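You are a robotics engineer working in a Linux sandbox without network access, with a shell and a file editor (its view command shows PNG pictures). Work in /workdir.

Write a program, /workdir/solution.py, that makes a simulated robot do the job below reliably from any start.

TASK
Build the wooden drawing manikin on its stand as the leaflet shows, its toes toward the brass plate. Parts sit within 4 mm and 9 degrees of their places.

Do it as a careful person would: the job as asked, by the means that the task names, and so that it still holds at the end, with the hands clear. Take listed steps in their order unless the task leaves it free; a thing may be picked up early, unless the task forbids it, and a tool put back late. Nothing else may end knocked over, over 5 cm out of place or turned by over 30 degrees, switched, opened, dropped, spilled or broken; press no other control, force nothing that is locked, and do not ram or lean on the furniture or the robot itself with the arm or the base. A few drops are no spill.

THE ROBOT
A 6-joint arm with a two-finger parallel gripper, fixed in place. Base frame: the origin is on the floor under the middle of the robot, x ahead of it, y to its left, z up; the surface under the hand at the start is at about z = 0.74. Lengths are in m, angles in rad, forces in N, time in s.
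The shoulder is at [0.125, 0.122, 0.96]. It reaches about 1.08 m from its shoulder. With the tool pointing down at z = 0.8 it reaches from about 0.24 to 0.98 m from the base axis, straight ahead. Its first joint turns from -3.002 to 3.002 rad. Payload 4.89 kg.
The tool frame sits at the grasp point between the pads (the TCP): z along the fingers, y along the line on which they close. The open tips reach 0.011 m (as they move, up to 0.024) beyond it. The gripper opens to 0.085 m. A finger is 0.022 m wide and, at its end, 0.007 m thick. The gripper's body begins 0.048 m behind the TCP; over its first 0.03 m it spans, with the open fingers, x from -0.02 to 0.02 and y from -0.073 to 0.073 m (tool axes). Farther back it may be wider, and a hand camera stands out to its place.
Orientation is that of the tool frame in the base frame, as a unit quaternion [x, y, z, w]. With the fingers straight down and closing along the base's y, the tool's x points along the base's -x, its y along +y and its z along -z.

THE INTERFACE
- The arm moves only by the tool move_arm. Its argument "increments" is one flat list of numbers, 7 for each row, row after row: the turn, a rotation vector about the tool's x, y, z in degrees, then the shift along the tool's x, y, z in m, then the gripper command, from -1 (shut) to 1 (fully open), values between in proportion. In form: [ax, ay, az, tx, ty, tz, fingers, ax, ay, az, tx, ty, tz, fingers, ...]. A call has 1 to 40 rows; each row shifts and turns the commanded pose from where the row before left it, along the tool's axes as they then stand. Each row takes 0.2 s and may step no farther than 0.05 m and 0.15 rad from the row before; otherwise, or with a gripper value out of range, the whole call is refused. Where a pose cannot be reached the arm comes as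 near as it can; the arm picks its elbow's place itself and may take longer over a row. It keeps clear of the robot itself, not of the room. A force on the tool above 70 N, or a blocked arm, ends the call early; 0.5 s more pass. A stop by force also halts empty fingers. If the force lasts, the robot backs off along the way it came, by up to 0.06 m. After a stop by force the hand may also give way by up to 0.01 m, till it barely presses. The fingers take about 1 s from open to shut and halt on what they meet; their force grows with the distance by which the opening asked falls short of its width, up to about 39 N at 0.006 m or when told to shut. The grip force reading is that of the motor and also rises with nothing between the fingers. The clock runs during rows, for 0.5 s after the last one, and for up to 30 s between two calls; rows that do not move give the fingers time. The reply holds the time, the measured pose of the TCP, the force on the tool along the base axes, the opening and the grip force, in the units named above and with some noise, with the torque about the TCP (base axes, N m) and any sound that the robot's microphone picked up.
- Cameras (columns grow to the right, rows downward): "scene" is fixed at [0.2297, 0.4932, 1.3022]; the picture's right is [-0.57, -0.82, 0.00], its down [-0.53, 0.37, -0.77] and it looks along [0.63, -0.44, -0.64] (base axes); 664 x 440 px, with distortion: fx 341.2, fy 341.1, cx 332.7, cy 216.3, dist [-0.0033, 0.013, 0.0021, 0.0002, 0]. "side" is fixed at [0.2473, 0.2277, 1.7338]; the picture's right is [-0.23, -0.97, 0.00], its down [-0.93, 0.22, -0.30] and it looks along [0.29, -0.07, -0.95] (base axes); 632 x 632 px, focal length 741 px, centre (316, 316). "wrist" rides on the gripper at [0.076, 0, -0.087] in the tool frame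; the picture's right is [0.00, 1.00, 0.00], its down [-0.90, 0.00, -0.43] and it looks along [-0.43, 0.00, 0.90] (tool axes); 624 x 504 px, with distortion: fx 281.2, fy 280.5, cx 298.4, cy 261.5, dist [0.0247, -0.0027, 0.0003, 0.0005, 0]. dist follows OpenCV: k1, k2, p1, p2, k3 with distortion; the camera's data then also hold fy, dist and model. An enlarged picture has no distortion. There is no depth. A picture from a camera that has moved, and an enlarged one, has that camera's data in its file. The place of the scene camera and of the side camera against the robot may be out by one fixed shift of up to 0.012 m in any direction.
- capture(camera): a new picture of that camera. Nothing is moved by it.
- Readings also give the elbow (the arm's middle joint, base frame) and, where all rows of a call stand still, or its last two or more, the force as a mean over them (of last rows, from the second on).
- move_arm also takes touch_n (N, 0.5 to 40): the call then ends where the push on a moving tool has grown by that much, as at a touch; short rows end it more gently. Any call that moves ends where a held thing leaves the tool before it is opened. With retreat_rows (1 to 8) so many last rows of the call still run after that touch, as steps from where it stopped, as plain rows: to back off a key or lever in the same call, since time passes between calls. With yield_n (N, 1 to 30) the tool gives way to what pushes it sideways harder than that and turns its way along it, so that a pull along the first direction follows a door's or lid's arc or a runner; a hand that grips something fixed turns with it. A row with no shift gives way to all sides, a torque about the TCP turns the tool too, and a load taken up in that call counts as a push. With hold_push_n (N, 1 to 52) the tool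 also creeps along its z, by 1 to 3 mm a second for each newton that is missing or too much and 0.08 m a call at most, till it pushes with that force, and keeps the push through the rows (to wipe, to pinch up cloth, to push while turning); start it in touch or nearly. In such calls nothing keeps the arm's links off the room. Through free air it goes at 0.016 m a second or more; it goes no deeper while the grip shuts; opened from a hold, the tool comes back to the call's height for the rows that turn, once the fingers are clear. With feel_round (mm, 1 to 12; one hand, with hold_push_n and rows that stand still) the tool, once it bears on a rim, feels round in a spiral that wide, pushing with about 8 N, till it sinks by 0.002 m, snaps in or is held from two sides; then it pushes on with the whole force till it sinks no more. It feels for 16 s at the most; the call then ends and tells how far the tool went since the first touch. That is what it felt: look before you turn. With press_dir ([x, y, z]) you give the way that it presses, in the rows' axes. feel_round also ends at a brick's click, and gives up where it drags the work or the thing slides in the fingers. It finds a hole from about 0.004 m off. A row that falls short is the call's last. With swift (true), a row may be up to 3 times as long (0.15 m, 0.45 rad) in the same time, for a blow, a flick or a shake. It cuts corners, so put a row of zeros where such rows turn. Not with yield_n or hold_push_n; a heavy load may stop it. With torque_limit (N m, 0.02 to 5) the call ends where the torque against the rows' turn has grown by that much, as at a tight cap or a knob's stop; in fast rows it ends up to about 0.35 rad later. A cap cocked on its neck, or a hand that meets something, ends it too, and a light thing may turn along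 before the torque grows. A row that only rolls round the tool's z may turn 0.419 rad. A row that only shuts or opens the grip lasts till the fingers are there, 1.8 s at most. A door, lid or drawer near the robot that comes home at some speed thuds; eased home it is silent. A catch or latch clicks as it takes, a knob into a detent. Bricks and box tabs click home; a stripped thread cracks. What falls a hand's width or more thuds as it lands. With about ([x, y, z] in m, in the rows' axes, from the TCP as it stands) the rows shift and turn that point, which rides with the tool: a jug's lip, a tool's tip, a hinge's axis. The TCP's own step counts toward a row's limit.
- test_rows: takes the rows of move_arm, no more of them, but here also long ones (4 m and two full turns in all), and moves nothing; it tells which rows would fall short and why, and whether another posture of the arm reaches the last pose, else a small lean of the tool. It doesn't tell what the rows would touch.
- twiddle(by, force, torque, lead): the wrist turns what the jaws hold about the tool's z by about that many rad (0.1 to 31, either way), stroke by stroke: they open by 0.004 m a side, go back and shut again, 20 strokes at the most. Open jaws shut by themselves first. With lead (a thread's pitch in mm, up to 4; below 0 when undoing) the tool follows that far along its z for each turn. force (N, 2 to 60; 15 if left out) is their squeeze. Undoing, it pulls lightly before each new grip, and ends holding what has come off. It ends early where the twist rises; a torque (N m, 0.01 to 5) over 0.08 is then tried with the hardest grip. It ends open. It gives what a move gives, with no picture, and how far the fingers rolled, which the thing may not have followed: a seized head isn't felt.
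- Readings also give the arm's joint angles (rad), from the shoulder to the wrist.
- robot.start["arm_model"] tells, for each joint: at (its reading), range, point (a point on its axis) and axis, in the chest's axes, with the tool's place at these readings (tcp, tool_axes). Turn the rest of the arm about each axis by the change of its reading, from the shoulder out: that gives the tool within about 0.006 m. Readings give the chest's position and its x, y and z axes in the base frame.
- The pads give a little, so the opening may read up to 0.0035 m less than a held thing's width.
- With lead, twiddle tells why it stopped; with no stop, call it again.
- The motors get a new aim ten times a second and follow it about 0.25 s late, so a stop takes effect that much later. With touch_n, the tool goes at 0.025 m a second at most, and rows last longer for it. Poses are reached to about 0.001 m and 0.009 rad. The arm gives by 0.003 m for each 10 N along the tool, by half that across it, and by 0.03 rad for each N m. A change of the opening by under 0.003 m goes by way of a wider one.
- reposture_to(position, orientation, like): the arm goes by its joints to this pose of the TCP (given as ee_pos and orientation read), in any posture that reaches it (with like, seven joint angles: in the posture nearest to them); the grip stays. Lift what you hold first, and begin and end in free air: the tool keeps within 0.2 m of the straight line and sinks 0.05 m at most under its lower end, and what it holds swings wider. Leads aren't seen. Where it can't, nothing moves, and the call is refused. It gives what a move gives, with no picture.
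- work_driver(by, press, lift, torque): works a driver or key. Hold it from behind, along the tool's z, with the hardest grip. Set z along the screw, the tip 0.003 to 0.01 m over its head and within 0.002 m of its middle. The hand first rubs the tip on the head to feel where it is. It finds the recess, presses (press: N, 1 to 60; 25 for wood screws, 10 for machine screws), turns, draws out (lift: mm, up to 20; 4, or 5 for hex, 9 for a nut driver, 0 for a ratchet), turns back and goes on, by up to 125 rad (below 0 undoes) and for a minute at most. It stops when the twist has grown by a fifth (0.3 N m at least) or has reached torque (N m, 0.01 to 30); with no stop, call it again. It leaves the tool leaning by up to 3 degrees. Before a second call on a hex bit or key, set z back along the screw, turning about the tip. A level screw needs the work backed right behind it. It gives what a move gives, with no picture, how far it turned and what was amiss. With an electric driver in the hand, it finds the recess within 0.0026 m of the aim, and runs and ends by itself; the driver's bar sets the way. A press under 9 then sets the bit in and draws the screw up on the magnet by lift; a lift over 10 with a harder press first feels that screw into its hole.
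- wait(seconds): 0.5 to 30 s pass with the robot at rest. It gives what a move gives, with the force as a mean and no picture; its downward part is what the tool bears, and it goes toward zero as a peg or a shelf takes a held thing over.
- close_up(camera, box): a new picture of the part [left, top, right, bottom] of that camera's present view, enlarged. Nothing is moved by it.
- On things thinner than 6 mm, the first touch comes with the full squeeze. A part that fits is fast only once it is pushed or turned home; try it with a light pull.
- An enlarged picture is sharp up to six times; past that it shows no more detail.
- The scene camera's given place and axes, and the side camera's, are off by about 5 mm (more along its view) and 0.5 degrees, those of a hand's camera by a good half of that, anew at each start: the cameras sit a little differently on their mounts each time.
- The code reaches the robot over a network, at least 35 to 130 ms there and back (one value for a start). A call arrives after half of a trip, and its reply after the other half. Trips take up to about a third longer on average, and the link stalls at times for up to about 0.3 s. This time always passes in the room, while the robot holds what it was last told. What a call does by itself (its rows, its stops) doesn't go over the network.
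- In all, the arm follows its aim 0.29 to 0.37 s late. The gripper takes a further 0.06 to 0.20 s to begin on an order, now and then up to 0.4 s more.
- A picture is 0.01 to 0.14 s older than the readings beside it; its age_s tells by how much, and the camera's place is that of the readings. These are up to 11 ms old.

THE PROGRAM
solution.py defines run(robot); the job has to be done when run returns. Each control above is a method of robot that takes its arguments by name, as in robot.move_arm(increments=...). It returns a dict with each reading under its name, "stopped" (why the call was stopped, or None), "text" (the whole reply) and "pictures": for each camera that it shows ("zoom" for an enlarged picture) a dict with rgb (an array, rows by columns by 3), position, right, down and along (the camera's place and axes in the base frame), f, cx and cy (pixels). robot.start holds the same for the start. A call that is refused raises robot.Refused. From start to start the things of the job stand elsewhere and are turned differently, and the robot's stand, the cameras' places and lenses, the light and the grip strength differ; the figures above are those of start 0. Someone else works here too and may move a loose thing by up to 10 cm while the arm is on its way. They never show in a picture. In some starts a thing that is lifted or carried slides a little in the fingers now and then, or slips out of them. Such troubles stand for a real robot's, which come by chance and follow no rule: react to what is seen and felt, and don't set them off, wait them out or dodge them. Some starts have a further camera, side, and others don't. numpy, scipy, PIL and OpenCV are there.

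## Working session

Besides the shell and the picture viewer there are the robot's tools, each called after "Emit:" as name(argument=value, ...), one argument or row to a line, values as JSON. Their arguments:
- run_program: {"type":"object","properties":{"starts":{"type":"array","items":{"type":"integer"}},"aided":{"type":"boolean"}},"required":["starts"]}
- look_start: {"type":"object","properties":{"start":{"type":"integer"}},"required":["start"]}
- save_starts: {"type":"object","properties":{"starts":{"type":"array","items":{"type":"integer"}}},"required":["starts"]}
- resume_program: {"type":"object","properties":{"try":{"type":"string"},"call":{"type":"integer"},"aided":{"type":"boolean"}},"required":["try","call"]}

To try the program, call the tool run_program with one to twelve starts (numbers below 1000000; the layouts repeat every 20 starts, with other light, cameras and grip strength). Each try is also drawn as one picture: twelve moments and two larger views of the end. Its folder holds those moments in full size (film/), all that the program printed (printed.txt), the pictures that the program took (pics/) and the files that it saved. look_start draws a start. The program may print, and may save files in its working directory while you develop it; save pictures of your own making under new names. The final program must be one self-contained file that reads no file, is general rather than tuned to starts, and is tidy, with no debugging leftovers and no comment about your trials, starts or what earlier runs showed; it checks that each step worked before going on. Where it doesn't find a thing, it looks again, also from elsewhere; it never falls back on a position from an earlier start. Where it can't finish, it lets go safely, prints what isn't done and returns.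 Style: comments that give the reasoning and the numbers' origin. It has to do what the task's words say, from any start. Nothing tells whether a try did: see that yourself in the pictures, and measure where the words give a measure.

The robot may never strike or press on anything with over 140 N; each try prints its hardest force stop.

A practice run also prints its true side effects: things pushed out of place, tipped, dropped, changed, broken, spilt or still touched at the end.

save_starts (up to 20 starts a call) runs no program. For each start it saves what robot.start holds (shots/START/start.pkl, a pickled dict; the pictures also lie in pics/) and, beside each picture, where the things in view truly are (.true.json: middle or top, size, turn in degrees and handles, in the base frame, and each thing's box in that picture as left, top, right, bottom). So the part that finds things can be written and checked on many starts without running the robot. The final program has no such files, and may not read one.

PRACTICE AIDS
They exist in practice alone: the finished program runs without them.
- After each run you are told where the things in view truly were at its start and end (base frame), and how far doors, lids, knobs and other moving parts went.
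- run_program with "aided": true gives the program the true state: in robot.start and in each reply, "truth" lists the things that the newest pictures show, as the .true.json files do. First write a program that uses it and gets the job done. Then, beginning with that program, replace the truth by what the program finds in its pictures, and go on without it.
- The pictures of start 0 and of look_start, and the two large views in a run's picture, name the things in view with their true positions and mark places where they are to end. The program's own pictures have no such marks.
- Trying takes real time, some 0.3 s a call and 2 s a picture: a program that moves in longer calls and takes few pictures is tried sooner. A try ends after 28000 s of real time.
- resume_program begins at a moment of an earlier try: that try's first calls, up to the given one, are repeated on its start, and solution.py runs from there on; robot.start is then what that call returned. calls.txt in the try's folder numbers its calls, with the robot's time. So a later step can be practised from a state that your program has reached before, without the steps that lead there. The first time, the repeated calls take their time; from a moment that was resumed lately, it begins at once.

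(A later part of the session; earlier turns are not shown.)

```bash
cd /workdir; cat src/f_plan.py src/g_find.py
```

```text
# ---------------------------------------------------------------- keeping clear of things

FAR = 30.0          # clearances are worked out only up to this
CARRY_HEIGHT = 80   # on its way the hand stays this far over the table: over the tallest loose part, wherever it is
CUBE = np.array(list(itertools.product((-1, 1), repeat=3)))


def box_distance(points, boxes):
    """The least distance from any of the points to any of the boxes (low corner, high corner)."""
    points = points[np.all((points > boxes[:, 0].min(0) - FAR) & (points < boxes[:, 1].max(0) + FAR), axis=1)]
    if not len(points):
        return FAR
    outside = np.maximum(np.maximum(boxes[:, :1] - points, points - boxes[:, 1:]), 0)
    return min(FAR, np.sqrt((outside ** 2).sum(2).min()))


def segment_distance(points, a, b):
    share = np.clip((points - a) @ (b - a) / ((b - a) @ (b - a)), 0, 1)
    return np.linalg.norm(points - a - share[..., None] * (b - a), axis=-1)


def box_corners(boxes):
    return (boxes.mean(1)[:, None] + CUBE * (boxes[:, 1:] - boxes[:, :1]) / 2).reshape(-1, 3)


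def hand_corners(tool, gap, load=None):
    """The corners of the boxes round the hand and its load, in the base frame."""
    half = box_corners(hand_boxes(gap))
    return moved(tool, np.vstack([half, half * (1, -1, 1)] + ([moved(load.grip, box_corners(load.box))] if load else [])))


def hand_bottom(tool, gap, load=None):
    return hand_corners(tool, gap, load)[:, 2].min()


class Load:
    """A part in the fingers: grip is its pose in the tool frame."""

    def __init__(self, thing, grip, gap):
        self.thing, self.grip, self.gap = thing, grip, gap
        self.likeness = None
        self.box = np.array([[thing.shape.low, thing.shape.high]])


class Room:
    """What is known to stand on the table, and ways for the arm between those things."""

    def __init__(self, kin):
        self.kin = kin
        self.table = 740.0   # as the robot's description gives it, till the stand has been measured
        self.things = []
        self.built = []      # of these, the stand and what is on it
        self.stand = self.rack = self.leaflet = None

    def clearance(self, tool, gap, load=None, but=None, going_up=False):
        """The room left round arm, hand and load; negative out of reach. With going_up, what is lower doesn't count."""
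        q = self.kin.joints(tool)
        if q is None:
            return -1.0
        links, boxes, bottom = self.kin.chain(q)[1], hand_boxes(gap), hand_bottom(tool, gap)
        # The robot keeps hand and wrist about 200 mm from its own column, and would fall short of such a pose.
        column = moved(tool, [(0, 0, 0), (100, 0, -100), (0, 0, -self.kin.hand)]) - self.kin.chest[:3, 3]
        if np.hypot(column[:, 0], column[:, 1]).min() < 215 or bottom < self.table + 0.5:
            return -1.0
        least = FAR
        if self.leaflet:
            # The wall may be right behind the leaflet's prop, and need not be quite parallel to it.
            ends = [moved(tool, (60, 0, -110))] + [end for link in links[2:] for end in link[:2]]
            least = min(least, 170 - 45 - moved(inverse(self.leaflet.pose), ends)[:, 1].max())
        for thing in self.things:
            if thing is but or (load and thing is load.thing):
                continue
            middle, reach = thing.middle, thing.shape.radius + FAR
            near_links = [link for link in links if segment_distance(middle, *link[:2]) < reach + link[2]]
            if not near_links and np.linalg.norm(middle - moved(tool, (0, 0, -60))) > reach + 135:
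                continue
            cloud = moved(thing.pose, thing.shape.cloud)
            if going_up:
                cloud = cloud[cloud[:, 2] > bottom - 0.8]
            if not len(cloud):
                continue
            points = moved(inverse(tool), cloud)
            if load:
                least = min(least, box_distance(moved(inverse(load.grip), points), load.box))
            points[:, 1] = np.abs(points[:, 1])
            least = min(least, box_distance(points, boxes))
            for a, b, radius in near_links:
                least = min(least, segment_distance(cloud[::3], a, b).min() - radius - 10)
        return least

    def keeps_off(self, tool, gap, load):
        """Whether hand and load would be clear of the stand even if someone had shifted it by 100 mm."""
        points = hand_corners(tool, gap, load) - self.stand.pose[:3, 3]
        built = np.vstack([thing.corners for thing in self.built]) - self.stand.pose[:3, 3]
        built = built[built[:, 2] > points[:, 2].min() - 15]
        if not len(built):
            return True
        points = points[points[:, 2] < built[:, 2].max() + 15]
        return np.hypot(points[:, 0], points[:, 1]).min() > np.hypot(built[:, 0], built[:, 1]).max() + 115

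    def passable(self, tool, gap, load):
        return hand_bottom(tool, gap, load) > self.table + CARRY_HEIGHT - 5 and self.keeps_off(tool, gap, load) \
            and self.clearance(tool, gap, load) > 18

    def exits(self, pose, top, gap, load, step):
        """Clear ways from pose to open space at the height top: straight up, or first a little away from the stand;
        and then as far away from it as is needed. A pause at each corner keeps the lagging arm from cutting it."""
        start = self.clearance(pose, gap, load, going_up=True)
        away = (moved(pose, (0, 0, -80)) - self.stand.pose[:3, 3]) * [1, 1, 0]
        ways = [[pose]]
        if 10 < np.linalg.norm(away) < 130 and start < 20:
            ways.append([pose, shift(*unit(away) * 60) @ pose])
        inward = unit((self.kin.chest[:3, 3] - pose[:3, 3]) * [1, 1, 0])
        for way in ways:
            # Far out, the arm gets higher only by drawing in.
            raised = (shift(*inward * distance + (0, 0, max(0, top - pose[2, 3]))) @ way[-1] for distance in range(0, 200, 20))
            raised = next((p for p in raised if self.kin.joints(p) is not None), None)
            outside = (shift(*unit(away + 1e-6) * distance) @ raised for distance in range(0, 240, 30) if raised is not None)
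            outside = next((p for p in outside if self.keeps_off(p, gap, load)), None)
            if outside is not None and self.passable(outside, gap, load):
                way = way + [raised, outside]
                legs = [line(a, b, step) for a, b in zip(way, way[1:]) if apart(a, b)[0] > 1]
                if all(self.clearance(p, gap, load, going_up=True) > min(start - 1.5, 12) for leg in legs for p in leg):
                    yield [pose] + [p for leg in legs for p in leg + [leg[-1]] * 2]

    def crossings(self, a, b, step):
        """Ways from a to b: one swing of the joints, or two that go wider round the robot's column."""
        direct = self.kin.swing(a, b, step)
        if direct:
            yield direct
            middle = direct[len(direct) // 2]
            middle = shift(*unit((middle[:3, 3] - self.kin.chest[:3, 3]) * [1, 1, 0]) * 130) @ middle
            halves = self.kin.swing(a, middle, step), self.kin.swing(middle, b, step)
            if all(halves):
                yield halves[0] + halves[1]

    def route(self, start, goal, gaps, load=None):
        """The lowest clear way from start to goal, as two lists of poses: through open space, and in to the goal.
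        gaps are the fingers' openings for the two."""
        step = 35 if load else 45
        for top in np.arange(min(start[2, 3], goal[2, 3]), self.table + 560, 35):
            outs = list(self.exits(start, top, gaps[0], load, step))
            ins = list(self.exits(goal, top, gaps[1], load, step)) if outs else []
            for out, back in itertools.product(outs, ins):
                for across in self.crossings(out[-1], back[-1], step):
                    if all(self.passable(pose, gaps[0], load) for pose in across):
                        return out[1:] + across, back[-2::-1]
        return None


# ---------------------------------------------------------------- choosing a grip

ANY = range(0, 180, 15)
# Where a part may be gripped: (the point between the pads, its width there, headings of the closing line, a cost).
# Flat or long faces come first, as they turn a part square to the pads and keep it from tipping.
GRIP_SITES = {
    "foot": [((0, -11.55, 7), 46.7, [90], 0), ((0, -22, 7), 21.6, [0], 25)],
    "shin": [((0, 0, 43), 19.6, ANY, 0)],
    "thigh": [((0, 0, 36), 24.7, ANY, 0)],
    "pelvis": [((0, 0, 9), 32.2, [90], 0), ((0, 0, 9), 57.9, [0], 40)],
    "waist ball": [((0, 0, 9), 26.4, [90], 0), ((0, 0, 9), 26.4, ANY, 20)],
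    "chest": [((0, 0, 35), 33.9, [90], 0), ((0, 0, 54), 13.4, [0], 90)],
    "head": [((0, 0, 22), 28.6, ANY, 0)],
    "upper arm": [((26, 0, 7.6), 15, [90], 0), ((0, 0, 6), 21.9, [75, 90, 105], 30), ((24.7, 0, 7), 71.3, [0], 70)],
    "forearm": [((0, 0, 15), 14.9, [90], 0), ((0, 0, 15), 14.9, [60, 75, 105, 120], 10), ((0, 0, 12), 14.9, ANY, 40)],
}
TIP_CLEARANCE = 1.8   # of the fingertips over what a part stands on: the arm's 1 mm of error, and some to spare


class Grip:
    """A way to hold a part: tool is the TCP's pose in the part's frame."""

    def __init__(self, tool, width, cost):
        self.tool, self.width, self.cost = tool, width, cost


def grips(thing):
    """All the grips that suit a part as it lies, whatever stands around it."""
    shape, pose = thing.shape, thing.pose
    ground, up = moved(pose, shape.corners)[:, 2].min(), pose[2, :3]
    for site, width, headings, cost in GRIP_SITES[thing.kind]:
        for heading, side, pitch in itertools.product(headings, (0, 180), range(-180, 180, 10)):
            turn = pointing(heading + 90 + side, pitch)
            slant = lean_of(pose @ turn @ about("x", 180))
            if slant > 52 or abs(up @ turn[:3, 1]) > 0.2:
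                continue
            # The pads' middle is 5 mm beyond the TCP. Deep grips hold best, but the palm must clear the part.
            for depth in (6, 11, 16, 19):
                tool = shift(*site) @ turn @ shift(0, 0, -depth)
                tool = shift(*up * max(0, ground + TIP_CLEARANCE - hand_bottom(pose @ tool, width - 2))) @ tool
                x, _, z = moved(inverse(tool), site)
                points = moved(inverse(tool), shape.cloud)
                points[:, 1] = np.abs(points[:, 1])
                boxes = hand_boxes(width + 2)
                if abs(x) < 9.5 and z < fingertip(width) - 2.5 and box_distance(points, boxes[:3]) > 0.2 \
                        and box_distance(points, boxes[3:]) > 2.5:
                    yield Grip(tool, width, cost + 0.015 * slant ** 2)
                    break


def crowding(clearance):
    """The cost of little room: 2 mm is the least that the arm's error allows, 12 mm is as good as free."""
    return 100 * np.exp(-clearance / 3.5) if clearance > 2 else np.inf


# ---------------------------------------------------------------- finding things in pictures

def shades(view):
    """Yellowness and redness as shares of the brightness, so that a shadow changes neither; and the brightness."""
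    yellow, red, bright = cv2.split(tones(cv2.GaussianBlur(view.rgb.astype(np.float32), (0, 0), 1)))
    return yellow / (bright + 20), red / (bright + 20), bright


def on_plane(view, camera, pixel, height):
    ray = camera[:3, :3] @ view.rays(np.array([pixel]))[0]
    return camera[:3, 3] + ray * (height - camera[2, 3]) / min(ray[2], -1e-6)


def sample(view, camera, picture, points):
    """What picture, made from view, holds at an array of points (rows, columns, 3); 0 outside it."""
    at = view.pixels(moved(inverse(camera), points)).astype(np.float32)
    return cv2.remap(picture.astype(np.float32), at, None, cv2.INTER_LINEAR)


def level_grid(middle, half, step):
    x, y = np.meshgrid(*[np.arange(-half, half + step, step)] * 2)
    return np.dstack([x, y, 0 * x]) + middle


def hidden(view, camera, things):
    """Where the fingers and these things are in the picture."""
    return silhouette(view, camera, posed(things) + [(piece, view.tool) for piece in finger_pieces(round(view.gap))])


def spot_stand(views, mount, table):
    """The middle of the stand's disc, the only dark red one of that size, or None."""
    radius = np.linalg.norm(level_grid((0, 0, 0), 96, 3), axis=2)
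    disc, ring = radius < 69, (radius > 72) & (radius < 90)
    kernel = (disc / disc.sum() - ring / ring.sum()).astype(np.float32)
    found = []
    for view in views:
        camera = view.tool @ mount
        yellow, red, _ = shades(view)
        grid = level_grid((*camera[:2, 3], table + 18), 600, 3)
        score = cv2.filter2D(sample(view, camera, red - yellow > 0.2, grid), -1, kernel)
        found.append((score.max(), grid.reshape(-1, 3)[score.argmax()]))
    best, middle = max(found, key=lambda peak: peak[0], default=(0, None))
    if best < 0.45:   # plate, rod, gloss and what is built on it hide up to half of it
        return None
    return np.mean([peak for score, peak in found if score > 0.85 * best and np.linalg.norm(peak - middle) < 30], 0)


def stand_pose(views, mount, middle, table):
    """The stand's rough pose: turned so that its plate, yellow or glaring white, covers what is least red."""
    plate = level_grid((0, -50, 0), 16, 2)[6:11]
    yaws, scores = np.arange(0, 360, 3), 0
    for view in views:
        yellow, red, _ = shades(view)
        points = np.array([moved(upright(middle, yaw), plate + (0, 0, 2)).reshape(-1, 3) for yaw in yaws])
        scores = scores + np.minimum(sample(view, view.tool @ mount, yellow - red, points), -0.1).mean(1)
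    return upright((*middle[:2], table), yaws[np.argmax(scores)]) @ shift(0, 6, 0)


def table_colour(views, mount, middle):
    """The colour round the stand. The table is grey, so this tells the camera's cast."""
    angle = np.linspace(0, 2 * np.pi, 200)
    ring = np.array([np.c_[np.cos(angle), np.sin(angle), 0 * angle] * radius for radius in (85, 95, 105)]) + middle
    colours = np.vstack([sample(view, view.tool @ mount, view.rgb, ring).reshape(-1, 3) for view in views])
    colours = colours[(colours.min(1) > 70) & (colours.max(1) < 235)]
    return np.median(colours / colours.mean(1, keepdims=True), axis=0) if len(colours) else np.ones(3)


def triangulated(views, mount):
    """Points in space, from the features that pairs of views share."""
    sift, matcher, found, points = cv2.SIFT_create(contrastThreshold=0.02), cv2.BFMatcher(), [], [np.zeros((0, 3))]
    for view in views:
        camera = view.tool @ mount
        keys, marks = sift.detectAndCompute(cv2.cvtColor(view.rgb, cv2.COLOR_RGB2GRAY), 1 - hidden(view, camera, []))
        if len(keys) > 1:
            rays = view.rays(np.array([key.pt for key in keys])) @ camera[:3, :3].T
            found.append((camera[:3, 3], rays / np.linalg.norm(rays, axis=1, keepdims=True), marks))
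    for (a, rays_a, marks_a), (b, rays_b, marks_b) in itertools.combinations(found, 2):
        pairs = np.array([(m.queryIdx, m.trainIdx) for m, n in matcher.knnMatch(marks_a, marks_b, k=2)
                          if m.distance < 0.85 * n.distance]).reshape(-1, 2).astype(int)
        u, v = rays_a[pairs[:, 0]], rays_b[pairs[:, 1]]
        cosine = (u * v).sum(1)
        on_u = a + u * ((u @ (b - a) - cosine * (v @ (b - a))) / (1 - cosine ** 2 + 1e-9))[:, None]
        on_v = b + v * np.maximum(((on_u - b) * v).sum(1), 0)[:, None]
        # The rays must meet within what 0.4 degrees of error in the mount allow, at an angle of 8 degrees or more.
        points.append(on_u[(np.linalg.norm(on_u - on_v, axis=1) < 5) & (cosine < 0.99)])
    return np.vstack(points)


def spot_leaflet(views, mount, stand):
    """The pose of the leaflet behind the stand, a leaning sheet full of print; and how much of its width was seen."""
    points = triangulated(views, mount) - stand
    points = points[(points[:, 2] > 15) & (points[:, 2] < 280) & (np.linalg.norm(points[:, :2], axis=1) < 700)]
    best = np.zeros(len(points), bool), 0
    # Its front faces the robot's side, and the stand is in front of it.
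    for yaw in np.degrees(np.arctan2(stand[1], stand[0])) - 90 + np.arange(-70, 70):
        along, back, up = moved(about("z", -yaw), points).T
        foot = back - LEAFLET_LEAN * up
        for at in range(80, 600, 4):
            on = (abs(foot - at) < 8) & (abs(along) < 550)
            if on.sum() > best[0].sum():
                best = on, yaw
    on, yaw = best
    if on.sum() < 15 or np.ptp(points[on, 2]) < 60:
        return None, 0
    along, back, up = moved(about("z", -yaw), points[on]).T
    middle = max(along, key=lambda x: (abs(along - x) < 200).sum())
    ends = np.percentile(along[abs(along - middle) < 300], [1, 99])
    return upright(stand, yaw) @ shift(ends.mean(), np.median(back - LEAFLET_LEAN * up), 0), ends[1] - ends[0]


def spot_rack(view, camera, table):
    """The pose of the rack, a blue board of 180 x 120 mm, or None."""
    yellow, red, _ = shades(view)
    grid = level_grid((*camera[:2, 3], table + 10), 500, 2)
    # Yellowness plus 1.6 times redness is red less blue.
    blue = (sample(view, camera, yellow + 1.6 * red < -0.11, grid) > 0.5).astype(np.uint8)
    blue = cv2.morphologyEx(cv2.morphologyEx(blue, cv2.MORPH_OPEN, np.ones((3, 3))), cv2.MORPH_CLOSE, np.ones((9, 9)))
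    for contour in cv2.findContours(blue, cv2.RETR_EXTERNAL, cv2.CHAIN_APPROX_SIMPLE)[0]:
        (x, y), (a, b), angle = cv2.minAreaRect(contour * 2)
        if abs(max(a, b) - 180) < 15 and abs(min(a, b) - 120) < 15 and cv2.contourArea(contour * 2) > 0.6 * a * b:
            return upright((*grid[0, 0, :2] + (x, y), table), angle + 90 * (a < b))
    return None


def wood_mask(view, zoom, stand=0):
    """Where wood shows, at zoom pixels to the mm; within the mask stand, which is dark wood itself, only pale wood."""
    yellow, red, bright = shades(view)
    dark = red - yellow > 0.2
    # The paint specks on table and rack are yellow too, but greenish.
    pale = (yellow > 0.075) & (red > -0.02) & ~dark
    # A flat top in full light glares cream or white: it is brighter than all that is more than 35 mm wide round it.
    glare = (cv2.morphologyEx(bright, cv2.MORPH_TOPHAT, np.ones((int(35 * zoom),) * 2)) > 14) \
        & ((bright > 225) | (bright > 180) & (yellow > 0.035) & (red > -0.04))
    wood = (pale | glare | dark & (stand == 0)).astype(np.uint8)
    return cv2.morphologyEx(cv2.morphologyEx(wood, cv2.MORPH_OPEN, np.ones((3, 3))), cv2.MORPH_CLOSE, np.ones((3, 3)))


def centroid(mask):
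    moments = cv2.moments(mask)
    return np.array([moments["m10"], moments["m01"]]) / max(moments["m00"], 1e-9)


# The ways in which a part can lie: which of its axes is then roughly up. Its first is the way that it sits.
LYING = {"foot": ["+z", "+x", "-x", "-z"], "shin": ["+z", "+y"], "thigh": ["+z", "+y"], "pelvis": ["+z", "+y", "-z"],
         "waist ball": ["+z", "+y", "+x"], "chest": ["+z", "+y"], "head": ["+z", "+y"],
         "upper arm": ["+z", "+y", "-y"], "forearm": ["+z", "+y"]}


@functools.cache
def rests(kind):
    """The poses in which a part lies still on the plane z = 0, its centre of mass over the origin."""
    shape, poses = SHAPES[kind], []
    corners = shape.corners - shape.mass_centre
    for sign, axis in LYING[kind]:
        up = np.eye(3)["xyz".index(axis)] * (1 if sign == "+" else -1)
        pose = frame(Rotation.align_vectors([[0, 0, 1]], [up])[0].as_matrix())
        for _ in range(100):   # tip it by half degrees for as long as that lowers it
            pose = max([pose] + [about(tip, angle) @ pose for tip in "xy" for angle in (-0.5, 0.5)],
                       key=lambda tipped: moved(tipped, corners)[:, 2].min())
        poses.append(shift(0, 0, -moved(pose, corners)[:, 2].min()) @ pose @ shift(*-shape.mass_centre))
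    return poses


def overlap(view, camera, thing, patch, covered):
    mask = silhouette(view, camera, posed([thing])) & ~covered
    return cv2.countNonZero(mask & patch) / cv2.countNonZero(mask | patch)


def guesses(view, camera, patch, covered, kinds, ground):
    """The parts that the mask patch may be, lying at the height ground."""
    middle, area, found = centroid(patch), cv2.countNonZero(patch), []
    for kind in kinds:
        for rest in rests(kind):
            height = ground + moved(rest, SHAPES[kind].mass_centre)[2]
            spot, turned_ways = on_plane(view, camera, middle, height), []
            for yaw in range(0, 360 // len(ALIKE[kind]) if lean_of(rest) < 5 else 360, 10):
                thing = Thing(kind, upright((*spot[:2], ground), yaw) @ rest)
                mask = silhouette(view, camera, posed([thing])) & ~covered
                if not 0.45 < cv2.countNonZero(mask) / area < 2.2:
                    break
                thing.pose = shift(*spot - on_plane(view, camera, centroid(mask), height)) @ thing.pose
                turned_ways.append((overlap(view, camera, thing, patch, covered), yaw, thing))
            kept = []
            for share, yaw, thing in sorted(turned_ways, key=lambda way: -way[0]):
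                if all(abs(wrapped(yaw - other)) > 25 and share > better - 0.06 for better, other, _ in kept):
                    kept.append((share, yaw, thing))
            found += kept
    best = max([0.75] + [share for share, _, _ in found])
    return [thing for share, _, thing in found if share > best - 0.15]


def presence(view, camera, thing, things):
    """The share of a part's silhouette that is wood in the picture; 1 where too little of it is in view to tell."""
    at = view.pixels(moved(inverse(camera), thing.corners))
    if at.min() < 0 or np.any(at.max(0) >= view.size):
        return 1.0
    mask = silhouette(view, camera, posed([thing]))
    free = mask & ~hidden(view, camera, [other for other in things if other is not thing and other.kind != "rack"])
    if cv2.countNonZero(free) < 0.6 * cv2.countNonZero(mask):
        return 1.0
    wood = wood_mask(view, view.f / np.linalg.norm(thing.middle - camera[:3, 3]))
    return cv2.countNonZero(free & wood) / cv2.countNonZero(free)
```

```bash
cd /workdir; cat src/h_look.py
```

```text
# ---------------------------------------------------------------- looking round

SURVEY_HEIGHT = 1130   # of the TCP: the fingertips then pass 100 mm over the leaflet, the tallest thing on the table
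KIT = ["foot", "shin", "thigh", "upper arm", "forearm"] * 2 + ["pelvis", "waist ball", "chest", "head"]


def bearing_of(point):
    return np.degrees(np.arctan2(point[1], point[0]))


class Lookout:
    """Moves the hand's camera about and keeps the room's record of where things are."""

    def __init__(self, robot):
        self.arm = Arm(robot)
        self.room = Room(self.arm.kin)
        self.load = None
        self.missing = list(KIT)   # the kinds of the parts whose place is not known

    @property
    def loose(self):
        return [thing for thing in self.room.things if thing.kind in KIT and thing not in self.room.built
                and not (self.load and thing is self.load.thing)]

    def forget(self, thing):
        self.room.things.remove(thing)
        self.missing.append(thing.kind)

    # ------------------------------------------------------------ pictures

    def view_from(self, point, choices, ray=(0, 0, 1)):
        """Go to the first free place of choices (distance, azimuth, tilt) that has point on that ray of the camera."""
        arm, room = self.arm, self.room
        for distance, azimuth, tilt in choices:
            turn = pointing(azimuth, tilt)
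            goal = shift(*point - moved(turn @ arm.mount, unit(ray) * distance)) @ turn
            if room.passable(shift(0, 0, -20) @ goal, arm.gap, self.load) and room.clearance(goal, arm.gap, self.load) > 25:
                way = room.route(arm.aim, goal, (arm.gap, arm.gap), self.load)
                if way:
                    arm.follow(way[0] + way[1])
                    return True
        return False

    def zoom(self, points):
        """A picture that these points just fill, enlarged at most the six times that stay sharp."""
        lens = self.arm.lens
        size = np.array(lens["rgb"].shape[1::-1])
        local = moved(inverse(self.arm.pose @ self.arm.mount), points)
        at = lens["f"] * local[:, :2] / np.maximum(local[:, 2:], 10) + [lens["cx"], lens["cy"]]
        low, high = np.clip(at.min(0), 0, size), np.clip(at.max(0), 0, size)
        half = size / 2 * np.clip(((high - low + 24) / size).max(), 1 / 6, 1)
        middle = np.clip((low + high) / 2, half, size - half)
        return self.arm.picture(tuple(np.round(np.r_[middle - half, middle + half])))

    def tiles(self):
        """The upper three fifths of the picture, which the fingers leave free, in two halves that overlap."""
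        height, width = self.arm.lens["rgb"].shape[:2]
        return [self.arm.picture((left * width, 0, (left + 0.6) * width, 0.6 * height)) for left in (0, 0.4)]

    def fit(self, things, views, freedom, doubt, pivot=None, **more):
        if self.load and self.load.thing not in things:
            self.load.thing.pose = views[0].tool @ self.load.grip
        others = [thing for thing in self.room.things if thing not in things]
        pivot = upright(things[0].pose[:3, 3], 0) if pivot is None else pivot
        return Fit(things, others, views, self.arm.mount, pivot, freedom, doubt, **more)

    def refit(self, thing, views, doubt):
        """Fit a part that lies loose. One on its side may have rolled or may lean on something."""
        tipping = (0.05, 0, 0) if lean_of(thing.pose) < 5 else (0.3, 4, 4)
        return self.fit([thing], views, (doubt, doubt, *tipping, 6), doubt,
                        upright(moved(thing.pose, thing.shape.mass_centre), 0))

    # ------------------------------------------------------------ the stand and what stands round it

    def sweep(self):
        """Pictures from high up across what lies ahead of the robot; if more are asked for, to the sides too."""
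        arm = self.arm
        arm.go(shift(0, 0, SURVEY_HEIGHT - arm.aim[2, 3]) @ arm.aim, 40)
        ahead = [(15, 180, 0), (15, 180, 35), (-17, 180, 35), (-17, 180, 0), (-50, 180, 0), (-50, 180, 35)]
        aside = [(-45, 130, 15), (-30, 180, -15), (-15, 130, 20), (-15, 230, 20), (0, 180, -15), (15, 230, 15)]
        for stops in (ahead[::1 if bearing_of(arm.aim[:3, 3]) > -17 else -1], aside):
            views = []
            for bearing, azimuth, tilt in stops:
                way = arm.kin.swing(arm.aim, about("z", bearing) @ shift(540, 0, SURVEY_HEIGHT) @ pointing(azimuth, tilt), 45)
                if way:
                    arm.follow(way)
                    views.append(arm.picture())
            yield views

    def find_scene(self):
        """The stand, the leaflet and, if it shows, the rack: roughly, but enough to keep clear of them."""
        arm, room, views = self.arm, self.room, []
        for more in self.sweep():
            views += more
            middle = spot_stand(views, arm.mount, room.table)
            if middle is None:
                continue
            foot = np.r_[middle[:2], room.table]
            leaflet, width = spot_leaflet(views, arm.mount, foot)
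            if width < 340:   # its print is 380 mm wide, so a part of it was out of the pictures
                facing = bearing_of(foot if leaflet is None else moved(leaflet, (0, 75, 0)))
                for turn in (-10, 10):
                    way = arm.kin.swing(arm.aim, about("z", facing + turn) @ shift(540, 0, SURVEY_HEIGHT)
                                        @ pointing(180 - 1.5 * turn, 35), 45)
                    if way and abs(facing + 17) < 50:
                        arm.follow(way)
                        views.append(arm.picture())
                leaflet, width = spot_leaflet(views, arm.mount, foot)
            if leaflet is not None:
                break
        else:
            raise Hopeless("the stand and its leaflet are not to be seen")
        arm.cast = table_colour(views, arm.mount, foot)
        views = [view.without(arm.cast) for view in views]
        room.stand, room.leaflet = Thing("stand", stand_pose(views, arm.mount, middle, room.table)), Thing("leaflet", leaflet)
        room.things += [room.stand, room.leaflet]
        self.room.built = [room.stand]
        self.note_rack(views)

    def note_rack(self, views):
        """Put the rack on record if it shows. If it has been shifted, so have the parts on it."""
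        room = self.room
        poses = [pose for view in views if (pose := spot_rack(view, view.tool @ self.arm.mount, room.table)) is not None]
        if not poses or room.rack and apart(poses[0], room.rack.pose)[0] < 15:
            return
        for thing in self.loose if room.rack else []:
            if self.ground_at(thing.middle) == room.table + 12:
                self.forget(thing)
        if room.rack:
            room.things.remove(room.rack)
        room.rack = Thing("rack", poses[0])
        room.things.append(room.rack)

    def view_stand(self):
        """Pictures of the stand from all round: steep and flat in turn, and high and low in the picture."""
        stand, views = self.room.stand, []
        for turn, tilt, row in ((60, 25, 0), (120, -10, 0.15), (180, 45, -0.4), (240, -10, 0), (300, 35, -0.3)):
            choices = [(distance, bearing_of(stand.middle) + turn, lean)
                       for distance in range(240, 500, 30) for lean in (tilt, tilt - 15)]
            if self.view_from(moved(stand.pose, (0, 0, 40)), choices, (0, -0.35 if self.load else row, 1)):
                views += [self.zoom(moved(stand.pose, stand.shape.pieces[0].points)), self.arm.picture()]
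        return views

    def move_built(self, change):
        for thing in self.room.built:
            thing.pose = change @ thing.pose

    def respot_stand(self, views):
        """Put the stand's rough pose on record, if it shows in these views."""
        arm, room = self.arm, self.room
        middle = spot_stand(views, arm.mount, room.table)
        if middle is not None:
            self.move_built(stand_pose(views, arm.mount, middle, room.table) @ inverse(room.stand.pose))
        return middle is not None

    def measure_stand(self, calibrate=False):
        """The stand's exact pose from all round. With calibrate, also the table's height and the camera's true mount."""
        arm, room = self.arm, self.room
        for turn in (180, 130, 230, 180):
            choices = [(distance, bearing_of(room.stand.middle) + turn, 15) for distance in (560, 520, 480)]
            if self.view_from(room.stand.pose[:3, 3], choices, (0, -0.35, 1)):
                self.respot_stand([arm.picture()])
            views = self.view_stand()
            if len(views) < 6 or not self.respot_stand(views):
                continue
            fit = self.fit(room.built, views, (6, 6, 1 if calibrate else 0.01, 0, 0, 6), 8,
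                           mount_freedom=(4, 0.4) if calibrate else (0, 0))
            # If the stand was shifted between two views, some of them disagree with the rest.
            if fit.match > 0.6 and fit.worst > 0.45:
                self.move_built(fit.change)
                arm.mount, room.table = fit.mount, room.stand.pose[2, 3]
                return
        raise Hopeless("the stand is not to be found")

    def stand_has_moved(self):
        """Whether the stand is no longer where it was, by what shows of it from here. If so, find it again."""
        room = self.room
        fit = self.fit(room.built, [self.arm.picture()], (3, 3, 0.05, 0, 0, 2), 3)
        distance, angle = apart(room.stand.pose, fit.change @ room.stand.pose)
        if fit.points < 40 or fit.match > 0.45 and distance < 2.5 and angle < 2:
            return False
        self.measure_stand()
        return True

    # ------------------------------------------------------------ loose parts

    def spots(self):
        """Places that cover the strip of table before the leaflet; a scan takes in about 600 x 350 mm."""
        room = self.room
        x = moved(inverse(room.leaflet.pose), room.stand.middle)[0]
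        return [moved(room.leaflet.pose, (x + along, -out, 0)) for out, alongs in
                ((220, (-250, 20, 290)), (360, (250, -30, -300)), (80, (-350, -50, 250)), (250, (480, -550)))
                for along in alongs]

    def look_down_on(self, spot, turn=0):
        """From about 450 mm over the spot, with the spot amid the free part of the picture."""
        facing = yaw_of(self.room.leaflet.pose) - 90 + turn
        choices = [(distance, azimuth, tilt) for tilt in (0, 12, 25) for distance in (480, 430)
                   for azimuth in (facing, bearing_of(spot) + 180 + turn)]
        return self.view_from(np.r_[spot[:2], self.room.table], choices, (0, -0.35, 1))

    def patches(self, view):
        """The patches of wood that nothing known accounts for, as (mask, place, area); and what is accounted for."""
        room, camera = self.room, view.tool @ self.arm.mount
        known = [(piece, pose) for piece, pose in posed(room.things) if piece.colour != "blue"
                 and piece is not room.stand.shape.pieces[0]]
        zoom = view.f / (camera[2, 3] - room.table)
        margin = cv2.getStructuringElement(cv2.MORPH_ELLIPSE, (int(2 * zoom) * 2 + 1,) * 2)
        covered = cv2.dilate(silhouette(view, camera, known) | hidden(view, camera, []), margin)
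        stand = cv2.dilate(silhouette(view, camera, posed([room.stand])), margin, iterations=2)
        found = []
        wood = wood_mask(view, zoom, stand) & ~covered
        for contour in cv2.findContours(wood, cv2.RETR_EXTERNAL, cv2.CHAIN_APPROX_NONE)[0]:
            if contour.min() > 1 and np.all(contour.max(0) < view.size - 2) and cv2.contourArea(contour) > 40:
                mask = cv2.drawContours(np.zeros_like(covered), [contour], -1, 1, cv2.FILLED) & ~covered
                place = on_plane(view, camera, centroid(mask), room.table + 25)
                x, y, z = moved(inverse(camera), place)
                found.append((mask, place, cv2.countNonZero(mask) * (z / view.f) ** 2 * z / np.linalg.norm((x, y, z))))
        # From a forearm seen end on, 15 mm across, to the chest seen flat; and not behind the leaflet's foot.
        return [patch for patch in found if 110 < patch[2] < 5000
                and moved(inverse(room.leaflet.pose), patch[1])[1] < 200], covered

    def ground_at(self, place):
        """The height of what a part at this place lies on: rack, stand or table."""
        room = self.room
        if np.all(abs(moved(inverse(room.rack.pose), place)[:2]) < (90, 60)):
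            return room.table + 12
        return room.table + 20 * (np.linalg.norm((place - moved(room.stand.pose, (0, -6, 0)))[:2]) < 68)

    def identify(self, view, place):
        """If a missing part fits the patch at this place, seen in view and then from one side, put it on record."""
        room, camera = self.room, view.tool @ self.arm.mount
        found, covered = self.patches(view)
        found = [patch for patch in found if np.linalg.norm(patch[1] - place) < 20]
        if not found:
            return
        patch, place, _ = max(found, key=lambda patch: patch[2])
        ground = self.ground_at(place)
        things = guesses(view, camera, patch, covered, sorted(set(self.missing)), ground)
        if not things:
            return
        # From above alone, a foot or a pelvis on its head looks like one that is upright, a thigh like the ball.
        place = np.r_[place[:2], ground + 20]
        views = [view] + self.side_view(place, unit(camera[:3, 3] - place))
        best, part = 2.2, None   # outline, edges and the other view must agree by about three quarters
        for thing in things:
            fit = self.refit(thing, views, 3)
            thing.pose = fit.change @ thing.pose
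            score = overlap(view, camera, thing, patch, covered) + fit.match + 0.05 * (lean_of(thing.pose) < 5) \
                + presence(views[-1], views[-1].tool @ self.arm.mount, thing, room.things)
            if score > best:
                best, part = score, thing
        if part:
            if part.kind == "forearm" and ground == room.table + 12 and lean_of(part.pose) < 5:
                # Its hand shows its turn only roughly, but it is packed square to the rack.
                part.pose = upright(part.pose[:3, 3], yaw_of(room.rack.pose))
            self.missing.remove(part.kind)
            room.things.append(part)

    def side_view(self, place, seen_from):
        """A list of one picture of this place, slanting by 30 degrees from another side than before; or of none."""
        room, now = self.room, yaw_of(self.arm.aim @ about("x", 180))

        def awkwardness(azimuth):
            way = moved(about("z", azimuth) @ about("y", 30), (0, 0, 1))
            blocked = first_hit(posed(room.things), place + 280 * way, CUBE * 10 - 280 * way)
            in_front = sum(posed(room.things)[i][0].colour in ("steel", "wood", "paper") for i in blocked if i >= 0)
            return abs(wrapped(azimuth - now)) + 300 * (way @ seen_from > 0.92) + 50 * in_front

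        azimuths = sorted(now + np.arange(0, 360, 30), key=awkwardness)
        choices = [(distance, azimuth, 18) for some in (azimuths[:6], azimuths) for distance in (280, 360, 440) for azimuth in some]
        return [self.zoom(place + CUBE * (50, 50, 35))] if self.view_from(place, choices, (0, -0.25, 1)) else []

    def scan(self, spot, turn=0):
        """Look down on a spot: strike off the parts that are no longer there, and identify what is new."""
        if not self.look_down_on(spot, turn):
            return
        if self.arm.gap < OPEN - 5:
            self.arm.fingers(OPEN)
        room, views = self.room, self.tiles()
        self.note_rack(views)
        if room.rack and np.linalg.norm(room.rack.middle - spot) < 150:
            fit = self.fit([room.rack], views, (6, 6, 0.01, 0, 0, 3), 10)
            room.rack.pose = fit.change @ room.rack.pose if fit.match > 0.6 else room.rack.pose
        for view in views:
            for thing in self.loose:
                if presence(view, view.tool @ self.arm.mount, thing, room.things) < 0.5:
                    self.forget(thing)
        places = []
        for view in views if room.rack and self.missing else []:
            for _, place, _ in self.patches(view)[0]:
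                if np.linalg.norm((place - spot)[:2]) < 330 and all(np.linalg.norm(place - p) > 15 for p in places):
                    places.append(place)
        for view, place in [(self.zoom(place + CUBE * (55, 55, 25)), place) for place in places]:
            self.identify(view, place)

    def search(self, near=None):
        """Find the missing parts: first near a place, then all over, then all over from other sides."""
        room = self.room
        for spot in self.spots():
            if not room.rack:
                self.scan(spot)
        if not room.rack:
            raise Hopeless("the rack is not to be seen")
        if near is None:
            stops = [(room.rack.middle, 0)] + [(spot, 0) for spot in self.spots()[1:]]
        else:
            stops = [(near, 0), (near + (60, 0, 0), 70)] \
                + [(spot, 0) for spot in sorted(self.spots(), key=lambda spot: np.linalg.norm(spot - near))]
        for round_stops in (stops, [(spot + (40, 40, 0), -60) for spot in self.spots()[:9]], stops):
            for spot, turn in round_stops:
                self.scan(spot, turn)
                if not self.missing:
                    return
            not_found = ", ".join(self.missing)
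            # One part that was taken for another keeps that other from being found, so begin afresh.
            for thing in self.loose if round_stops is not stops else []:
                self.forget(thing)
        raise Hopeless("not to be found: " + not_found)
```

```bash
cd /workdir; cat src/i_job.py
```

```text
# ---------------------------------------------------------------- the job

class Seat:
    """A part's place in the frame of the stand, or of the part in the seat parent.

    plunge is how far above that place the socket meets its peg, pin or rod.
    """

    def __init__(self, kind, x, z, plunge, yaw=0, parent=None):
        self.kind, self.plunge, self.parent = kind, plunge, parent
        self.pose = upright((x, 0, z), yaw)
        self.part = None


def seats():
    """In the leaflet's order. Each height is the one below plus that part's own; the rod ends at 233, the pins at 50."""
    legs = [Seat(kind, x, z, plunge) for kind, z, plunge in (("foot", 20, 30), ("shin", 40, 10), ("thigh", 98, 10))
            for x in (-16, 16)]
    chest = Seat("chest", 0, 204, 29)
    trunk = [Seat("pelvis", 0, 158, 75), Seat("waist ball", 0, 186, 47), chest, Seat("head", 0, 261.15, 10)]
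    # The chest has some play on the rod and each arm on its shoulder, so these go by what carries them.
    arms = [Seat("upper arm", x, 34.07, 10, yaw, chest) for x, yaw in ((-42, 180), (42, 0))]
    return legs + trunk + arms + [Seat("forearm", 52, 14.57, 10, 0, arm) for arm in arms]


SLACK = 9.0   # the fingers open this much wider than a part to go round it or to let it go
# A chamfer catches 1.6 mm of error. The camera is least sure along its own view, so that is tried first.
PROBES = [(0, 0), (1.6, 0), (-1.6, 0), (0, 1.5), (0, -1.5), (3, 0), (-3, 0),
          (1.6, 1.6), (-1.6, 1.6), (1.6, -1.6), (-1.6, -1.6)]


class Job(Lookout):
    def __init__(self, robot):
        super().__init__(robot)
        self.seats = seats()
        self.misses = []        # poses of the tool at which a grip has failed
        self.lost_near = None   # where a part was last missed

    def place_of(self, seat):
        return (seat.parent.part if seat.parent else self.room.stand).pose @ seat.pose

    def ends_of(self, seat):
        return [self.place_of(seat) @ about("z", yaw) for yaw in ALIKE[seat.kind]]

    def free_spots(self, room_needed):
        """Places on the table with that much room round them, in among the things and so well inside its edges."""
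        room = self.room
        spots = [a.middle * t + b.middle * (1 - t) for a, b in itertools.combinations(room.things, 2)
                 for t in (0.2, 0.35, 0.5, 0.65, 0.8)]
        cloud = np.vstack([moved(thing.pose, thing.shape.cloud[::5])[:, :2] for thing in room.things
                           if not (self.load and thing is self.load.thing)])
        free = []
        for spot in sorted(spots, key=lambda spot: np.linalg.norm((spot - room.stand.middle)[:2])):
            if np.linalg.norm(cloud - spot[:2], axis=1).min() > room_needed \
                    and all(np.linalg.norm(other[:2] - spot[:2]) > 50 for other in free):
                free.append(np.r_[spot[:2], room.table])
        return free

    # ------------------------------------------------------------ choosing

    def room_cost(self, tool, width, thing):
        """The cost of having the open hand at tool, round thing; infinite where it can't be."""
        above = self.room.kin.joints(shift(0, 0, 70) @ tool)
        if above is None or lean_of(tool @ about("x", 180)) > 56:
            return np.inf
        # Near the end of its range the last joint would leave no room for correcting the turn.
        return crowding(self.room.clearance(tool, width + SLACK, but=thing, going_up=True)) \
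            + 20 * max(0, abs(above[5]) - 2.6)

    def best_grip(self, thing, ends):
        """The best (cost, grip, end) for taking thing to one of the poses in ends, or None."""
        joints, known, best = self.room.kin.joints, {}, None

        def cost_at(tool, width):
            key = (np.round(tool, 2) + 0.0).tobytes()
            if key not in known:
                known[key] = self.room_cost(tool, width, thing)
            return known[key]

        for grip in sorted(grips(thing), key=lambda grip: grip.cost):
            if best and grip.cost >= best[0]:
                break
            start = thing.pose @ grip.tool
            cost = grip.cost + cost_at(start, grip.width) \
                + 60 * sum(np.all(np.less(apart(start, miss), (12, 25))) for miss in self.misses)
            if cost == np.inf or (best and cost >= best[0]):
                continue
            for end in ends:
                total = cost + cost_at(end @ grip.tool, grip.width)
                if total < np.inf:
                    total += np.abs(joints(end @ grip.tool) - joints(start)).max()
                    if best is None or total < best[0]:
                        best = total, grip, end
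        return best

    def best_end(self, ends):
        """The one of ends to which the part, as it lies in the fingers, is best taken; or None."""
        load, joints = self.load, self.room.kin.joints
        costs = [self.room_cost(end @ inverse(load.grip), load.gap, load.thing) for end in ends]
        costs = [cost + 3 * np.abs(joints(end @ inverse(load.grip)) - joints(self.arm.aim)).max()
                 if cost < np.inf else cost for cost, end in zip(costs, ends)]
        return ends[np.argmin(costs)] if min(costs, default=np.inf) < np.inf else None

    def resting_places(self, kind, rest, count=4):
        """Poses in which a part may be set down on the table."""
        return [upright(spot, yaw) @ rest for spot in self.free_spots(SHAPES[kind].radius + 25)[:count]
                for yaw in range(0, 360, 30)]

    def halfway(self, thing, seat):
        """For a part that no grip takes to its seat: a (cost, grip, end) that sets it down where one does."""
        for rest in sorted(rests(thing.kind), key=lean_of):
            places = self.resting_places(thing.kind, rest)
            if lean_of(rest) < 5:
                last = [grip for grip in sorted(grips(Thing(thing.kind, rest)), key=lambda grip: grip.cost)[:200]
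                        if self.room_cost(self.place_of(seat) @ grip.tool, grip.width, thing) < 30][:4]
                places = [place for place in places
                          if any(self.room_cost(place @ grip.tool, grip.width, thing) < 10 for grip in last)]
            plan = self.best_grip(thing, places)
            if plan:
                return plan
        return None

    # ------------------------------------------------------------ picking and carrying

    def load_has_slid(self):
        """Whether the part has slid in the fingers since the last look. If so, put its new grip on record."""
        arm, load = self.arm, self.load
        if arm.gap < load.gap - 6:
            raise Trouble(f"the {load.thing.kind} is no longer held")
        view = self.zoom((moved(arm.pose @ load.grip, load.thing.shape.corners[::3])[:, None] + CUBE * 5).reshape(-1, 3))
        motion = load.likeness.slide(view) if load.likeness else np.eye(4)
        if motion is not None:
            load.grip = motion @ load.grip
            load.likeness = Likeness(view, arm.mount, load.thing.shape, load.grip)
        load.thing.pose = arm.pose @ load.grip
        return motion is not None

    def reach(self, goal_now, opening=None):
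        """Go to the pose that goal_now() gives. It is asked anew if the stand is shifted or the load slides."""
        arm, room = self.arm, self.room

        def changed():
            slid = self.load and self.load_has_slid()
            return not room.keeps_off(goal, arm.gap, self.load) and self.stand_has_moved() or slid

        for _ in range(8):
            goal = goal_now()
            if self.load and np.all(np.less(apart(arm.aim, goal), (30, 25))):
                arm.go(goal, 6)
            else:
                way = room.route(arm.aim, goal, (arm.gap, opening or arm.gap), self.load)
                if way is None:
                    raise Trouble("there is no clear way")
                arm.follow(way[0])
                if opening:
                    arm.fingers(opening)
                if way[1] and changed():
                    continue
                if way[1]:
                    arm.follow(way[1][2:])
            if not self.load or not changed():
                return
        raise Trouble("things keep moving")

    def over(self, thing, grip):
        """The pose straight above a grip from which the camera sees the part between the open fingers."""
        tool = thing.pose @ grip.tool
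        top = max(thing.corners[:, 2].max() + 15, self.room.table + CARRY_HEIGHT)
        return shift(0, 0, top - hand_bottom(tool, grip.width)) @ tool

    def pick(self, thing, grip, lift):
        """Take hold of a part and lift it slowly, which draws it off its peg if it stands on one."""
        arm = self.arm
        self.reach(lambda: self.over(thing, grip), grip.width + SLACK)
        fit = self.refit(thing, [self.zoom(thing.corners)], 3)
        if fit.match < 0.55:
            raise Lost(thing, "is not where it was")
        thing.pose = fit.change @ thing.pose
        above, tool = self.over(thing, grip), thing.pose @ grip.tool
        arm.go(above)
        blocked = arm.feel(tool, 6)
        if not blocked:
            arm.fingers(0)
        if blocked or abs(arm.gap - grip.width) > 3:
            self.misses.append(tool)
            arm.fingers(grip.width + SLACK)
            arm.go(above, 10)
            raise Lost(thing, "was not caught between the fingers")
        # The pads centre the part between them and turn it square; along them it stays where it stood.
        x, _, z = (inverse(arm.pose) @ tool)[:3, 3]
        self.load = Load(thing, shift(x, 0, z) @ inverse(grip.tool), arm.gap)
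        self.load_has_slid()
        arm.go(shift(0, 0, lift) @ arm.aim, 4)

    # ------------------------------------------------------------ setting down

    def let_go(self, end):
        arm, load = self.arm, self.load
        arm.fingers(load.gap + SLACK)
        self.load, load.thing.pose = None, end
        # Straight up, till the fingertips are past the part and the camera sees all of it.
        arm.go(shift(0, 0, max(35, load.thing.corners[:, 2].max() + 6 - hand_bottom(arm.aim, arm.gap))) @ arm.aim, 9)

    def set_down(self, end):
        """Put the part on the table, in the pose end."""
        arm, load = self.arm, self.load
        self.reach(lambda: shift(0, 0, 25) @ end @ inverse(load.grip))
        tool = end @ inverse(load.grip)
        arm.feel(shift(0, 0, -6) @ tool, 3, 2)
        self.let_go(shift(*(arm.pose[:3, 3] - tool[:3, 3]) * (1, 1, 0)) @ end)
        fit = self.refit(load.thing, [self.zoom(load.thing.corners)], 3)
        if fit.match < 0.55:
            raise Lost(load.thing, "did not stay where it was set down")
        load.thing.pose = fit.change @ load.thing.pose

    def put_aside(self):
        """Put the part on the table in the most upright way that its grip allows; else just as it hangs."""
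        thing = self.load.thing
        for rest in sorted(rests(thing.kind), key=lean_of):
            end = self.best_end(self.resting_places(thing.kind, rest, 6))
            if end is not None:
                return self.set_down(end)
        lowest = min(thing.corners[:, 2].min(), hand_bottom(self.arm.pose, self.arm.gap) - TIP_CLEARANCE)
        self.set_down(shift(*(self.free_spots(30)[0] - (*thing.middle[:2], lowest))) @ thing.pose)

    def unload(self, seat):
        """Get the hand empty after a mishap."""
        arm, load = self.arm, self.load
        arm.rest()
        thing = load.thing
        thing.pose = arm.pose @ load.grip
        end = min(self.ends_of(seat), key=lambda end: apart(end, thing.pose)[1])
        over_seat = np.linalg.norm((thing.pose - end)[:2, 3]) < 10
        if arm.gap > load.gap - 6:
            if over_seat:
                arm.feel(shift(0, 0, max(1, end[2, 3] + seat.plunge + 15 - thing.pose[2, 3])) @ arm.aim, 15)
            self.put_aside()
        elif over_seat:   # it may have fallen home
            self.let_go(end)
            self.check_seat(seat, thing)
        else:
            self.let_go(thing.pose)
            raise Lost(thing, "slipped out of the fingers")

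    # ------------------------------------------------------------ fitting a part

    def insert(self, end, plunge, probes):
        """Lower the part onto its seat, giving way to what the chamfers tell. Tells whether it got there."""
        arm, grip = self.arm, self.load.grip
        entry = shift(0, 0, plunge + 2.5) @ end @ inverse(grip)
        along, across = unit(entry[:3, 0] * [1, 1, 0]), unit(entry[:3, 1] * [1, 1, 0])

        def height():
            return (arm.pose @ grip)[2, 3] - end[2, 3]

        for a, b in probes:
            arm.feel(shift(*along * a + across * b) @ entry, 6)
            push = 3.5
            for _ in range(10):
                arm.feel(shift(0, 0, end[2, 3] - (arm.aim @ grip)[2, 3] - 3) @ arm.aim, push, 2)
                if height() < 1.5:
                    return True
                arm.rest()
                sideways = arm.force * [1, 1, 0]
                if np.linalg.norm(sideways) > 0.7 + 0.15 * abs(arm.force[2]):
                    # The arm gives 0.15 mm for each newton; a little more gets it off the chamfer.
                    arm.send([shift(*unit(sideways) * min(0.35 + 0.15 * np.linalg.norm(sideways), 1)) @ arm.aim])
                elif push < 7:
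                    push = 7
                else:
                    break
            if height() < 3.5:   # so far on, it drops home when let go
                return True
            arm.go(shift(0, 0, entry[2, 3] - arm.aim[2, 3]) @ arm.aim, 4)
        return False

    def place(self, seat):
        """Take the part in the fingers to its seat, and let go of it there."""
        end = None

        def hover():
            """The pose for the last look. A leg passes the rod by under 2 mm, so it keeps 8 mm farther off."""
            nonlocal end
            end = self.best_end(self.ends_of(seat))
            if end is None:
                raise Trouble(f"the {seat.kind} has slid too far in the fingers")
            out = (end[:3, 3] - self.room.stand.pose[:3, 3]) * (1, 1, 0) / 2 * (seat.parent is None)
            return shift(*out + (0, 0, seat.plunge + 15)) @ end @ inverse(self.load.grip)

        for probes in (PROBES[:1], PROBES[:3], PROBES[3:]):
            self.reach(hover)
            if self.insert(end, seat.plunge, probes):
                # On its way in, it may have turned the chest or the arm that carries it.
                aside = (self.arm.pose @ self.load.grip - end)[:3, 3] * (1, 1, 0) * (seat.parent is not None)
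                return self.let_go(shift(*aside) @ end)
        raise Trouble(f"the {seat.kind} does not go on")

    def view_built(self, things, turns):
        """Pictures of parts on the stand from the side, turned by these angles from the robot's direction."""
        points, views = np.vstack([thing.corners for thing in things]), []
        for turn in turns:
            choices = [(distance, bearing_of(self.room.stand.middle) + 180 + turn + more, tilt)
                       for more in (0, 20, -20) for distance in range(280, 500, 40) for tilt in (35, 20)]
            if self.view_from((points.min(0) + points.max(0)) / 2, choices, (0, -0.2, 1)):
                views.append(self.zoom(np.vstack([points + 8, points - 8])))
        return views

    def is_home(self, seat, thing, views):
        """Whether the views show the part on its seat; and the pose in which they show it, if any."""
        play = 2 if seat.parent else 0.5
        fit = self.fit([thing], views, (play, play, 3, 1, 1, 3), 3, thing.pose)
        if fit.points < 25 or fit.match < 0.5:
            return False, None
        found = fit.change @ thing.pose
        off = (found - thing.pose)[:3, 3]
        return np.hypot(*off[:2]) < 2 + 2 * play and abs(off[2]) < 2.5 and lean_of(found) < 5, found

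    def check_seat(self, seat, thing):
        """See that the part just let go is home: from where the hand is, and in doubt from two sides."""
        home, found = self.is_home(seat, thing, [self.zoom(thing.corners)])
        if not home:
            views, end = self.view_built([thing], (-45, 45)), thing.pose
            # One that has stuck sits on the top of its peg, or on the way down.
            for height in (0, seat.plunge, 5, 10):
                thing.pose = shift(0, 0, height) @ end
                home, found = self.is_home(seat, thing, views)
                if found is not None:
                    home = home and height == 0
                    break
        if found is None:
            raise Lost(thing, "did not stay on")
        if not home:
            thing.pose = found
            raise Trouble(f"the {thing.kind} is not home")
        seat.part = thing
        self.room.built.append(thing)

    def measure_arms(self):
        """From above: how the chest is turned on the rod, and where that and their own play have put the arms."""
        chest = next(seat for seat in self.seats if seat.kind == "chest")
        now = yaw_of(self.arm.aim @ about("x", 180))
        choices = [(distance, now + turn, 0) for distance in (220, 260, 320) for turn in (0, 45, -45, 90, -90, 135, -135, 180)]
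        if not self.view_from(chest.part.middle, choices, (0, -0.42, 1)):
            return
        view = self.zoom(moved(chest.part.pose, CUBE * (112, 20, 0) + (0, 0, 40)))
        for seat in self.seats:
            if seat.part and seat.kind in ("chest", "upper arm"):
                parts = [other.part for other in self.seats if other.part
                         and (other is seat or other.parent is seat and seat is not chest)]
                play = 0.3 if seat is chest else 2
                fit = self.fit(parts, [view], (play, play, 0.1, 0.1, 0.1, 3), 4, seat.part.pose)
                for part in parts if fit.match > 0.5 else []:
                    part.pose = fit.change @ part.pose

    # ------------------------------------------------------------ the whole of it

    def step(self, seat):
        """Get one part onto the seat, or at least to where it can be taken there."""
        if self.load:
            return self.unload(seat)
        if self.missing:
            self.search(self.lost_near)
        if seat.parent:
            self.measure_arms()
        parts = [thing for thing in self.loose if thing.kind == seat.kind]
        stuck = [thing for thing in parts if np.linalg.norm((thing.pose - self.place_of(seat))[:2, 3]) < 10]
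        plans = [(plan, thing) for thing in stuck or parts if (plan := self.best_grip(thing, self.ends_of(seat)))]
        direct = bool(plans)
        plans = plans or [(plan, thing) for thing in stuck or parts if (plan := self.halfway(thing, seat))]
        if not plans:
            raise Lost(parts[0], "can't be gripped as it seems to lie")
        (_, grip, end), thing = min(plans, key=lambda plan: plan[0][0])
        self.pick(thing, grip, max(16, self.place_of(seat)[2, 3] + seat.plunge + 15 - thing.pose[2, 3]) if stuck else 16)
        if direct:
            self.place(seat)
            self.check_seat(seat, thing)
        else:
            self.set_down(end)

    def fill(self, seat):
        for _ in range(12):
            try:
                self.step(seat)
            except Trouble as trouble:
                print(f"Trying again: {trouble}.")
                if isinstance(trouble, Lost):
                    self.lost_near = trouble.thing.middle
                    self.forget(trouble.thing)
            if seat.part:
                return
        raise Hopeless(f"the {seat.kind} would not go on")

    def inspect(self):
        """Look the whole manikin over from two sides. Gives the seats whose parts are not on them."""
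        self.measure_arms()
        views = self.view_built(self.room.built[1:], (-40, 40))
        return [seat for seat in self.seats if not self.is_home(seat, seat.part, views)[0]]

    def build(self):
        self.find_scene()
        self.measure_stand(calibrate=True)
        for seat in self.seats:
            self.fill(seat)
        print("amiss", [seat.kind for seat in self.inspect()])
```

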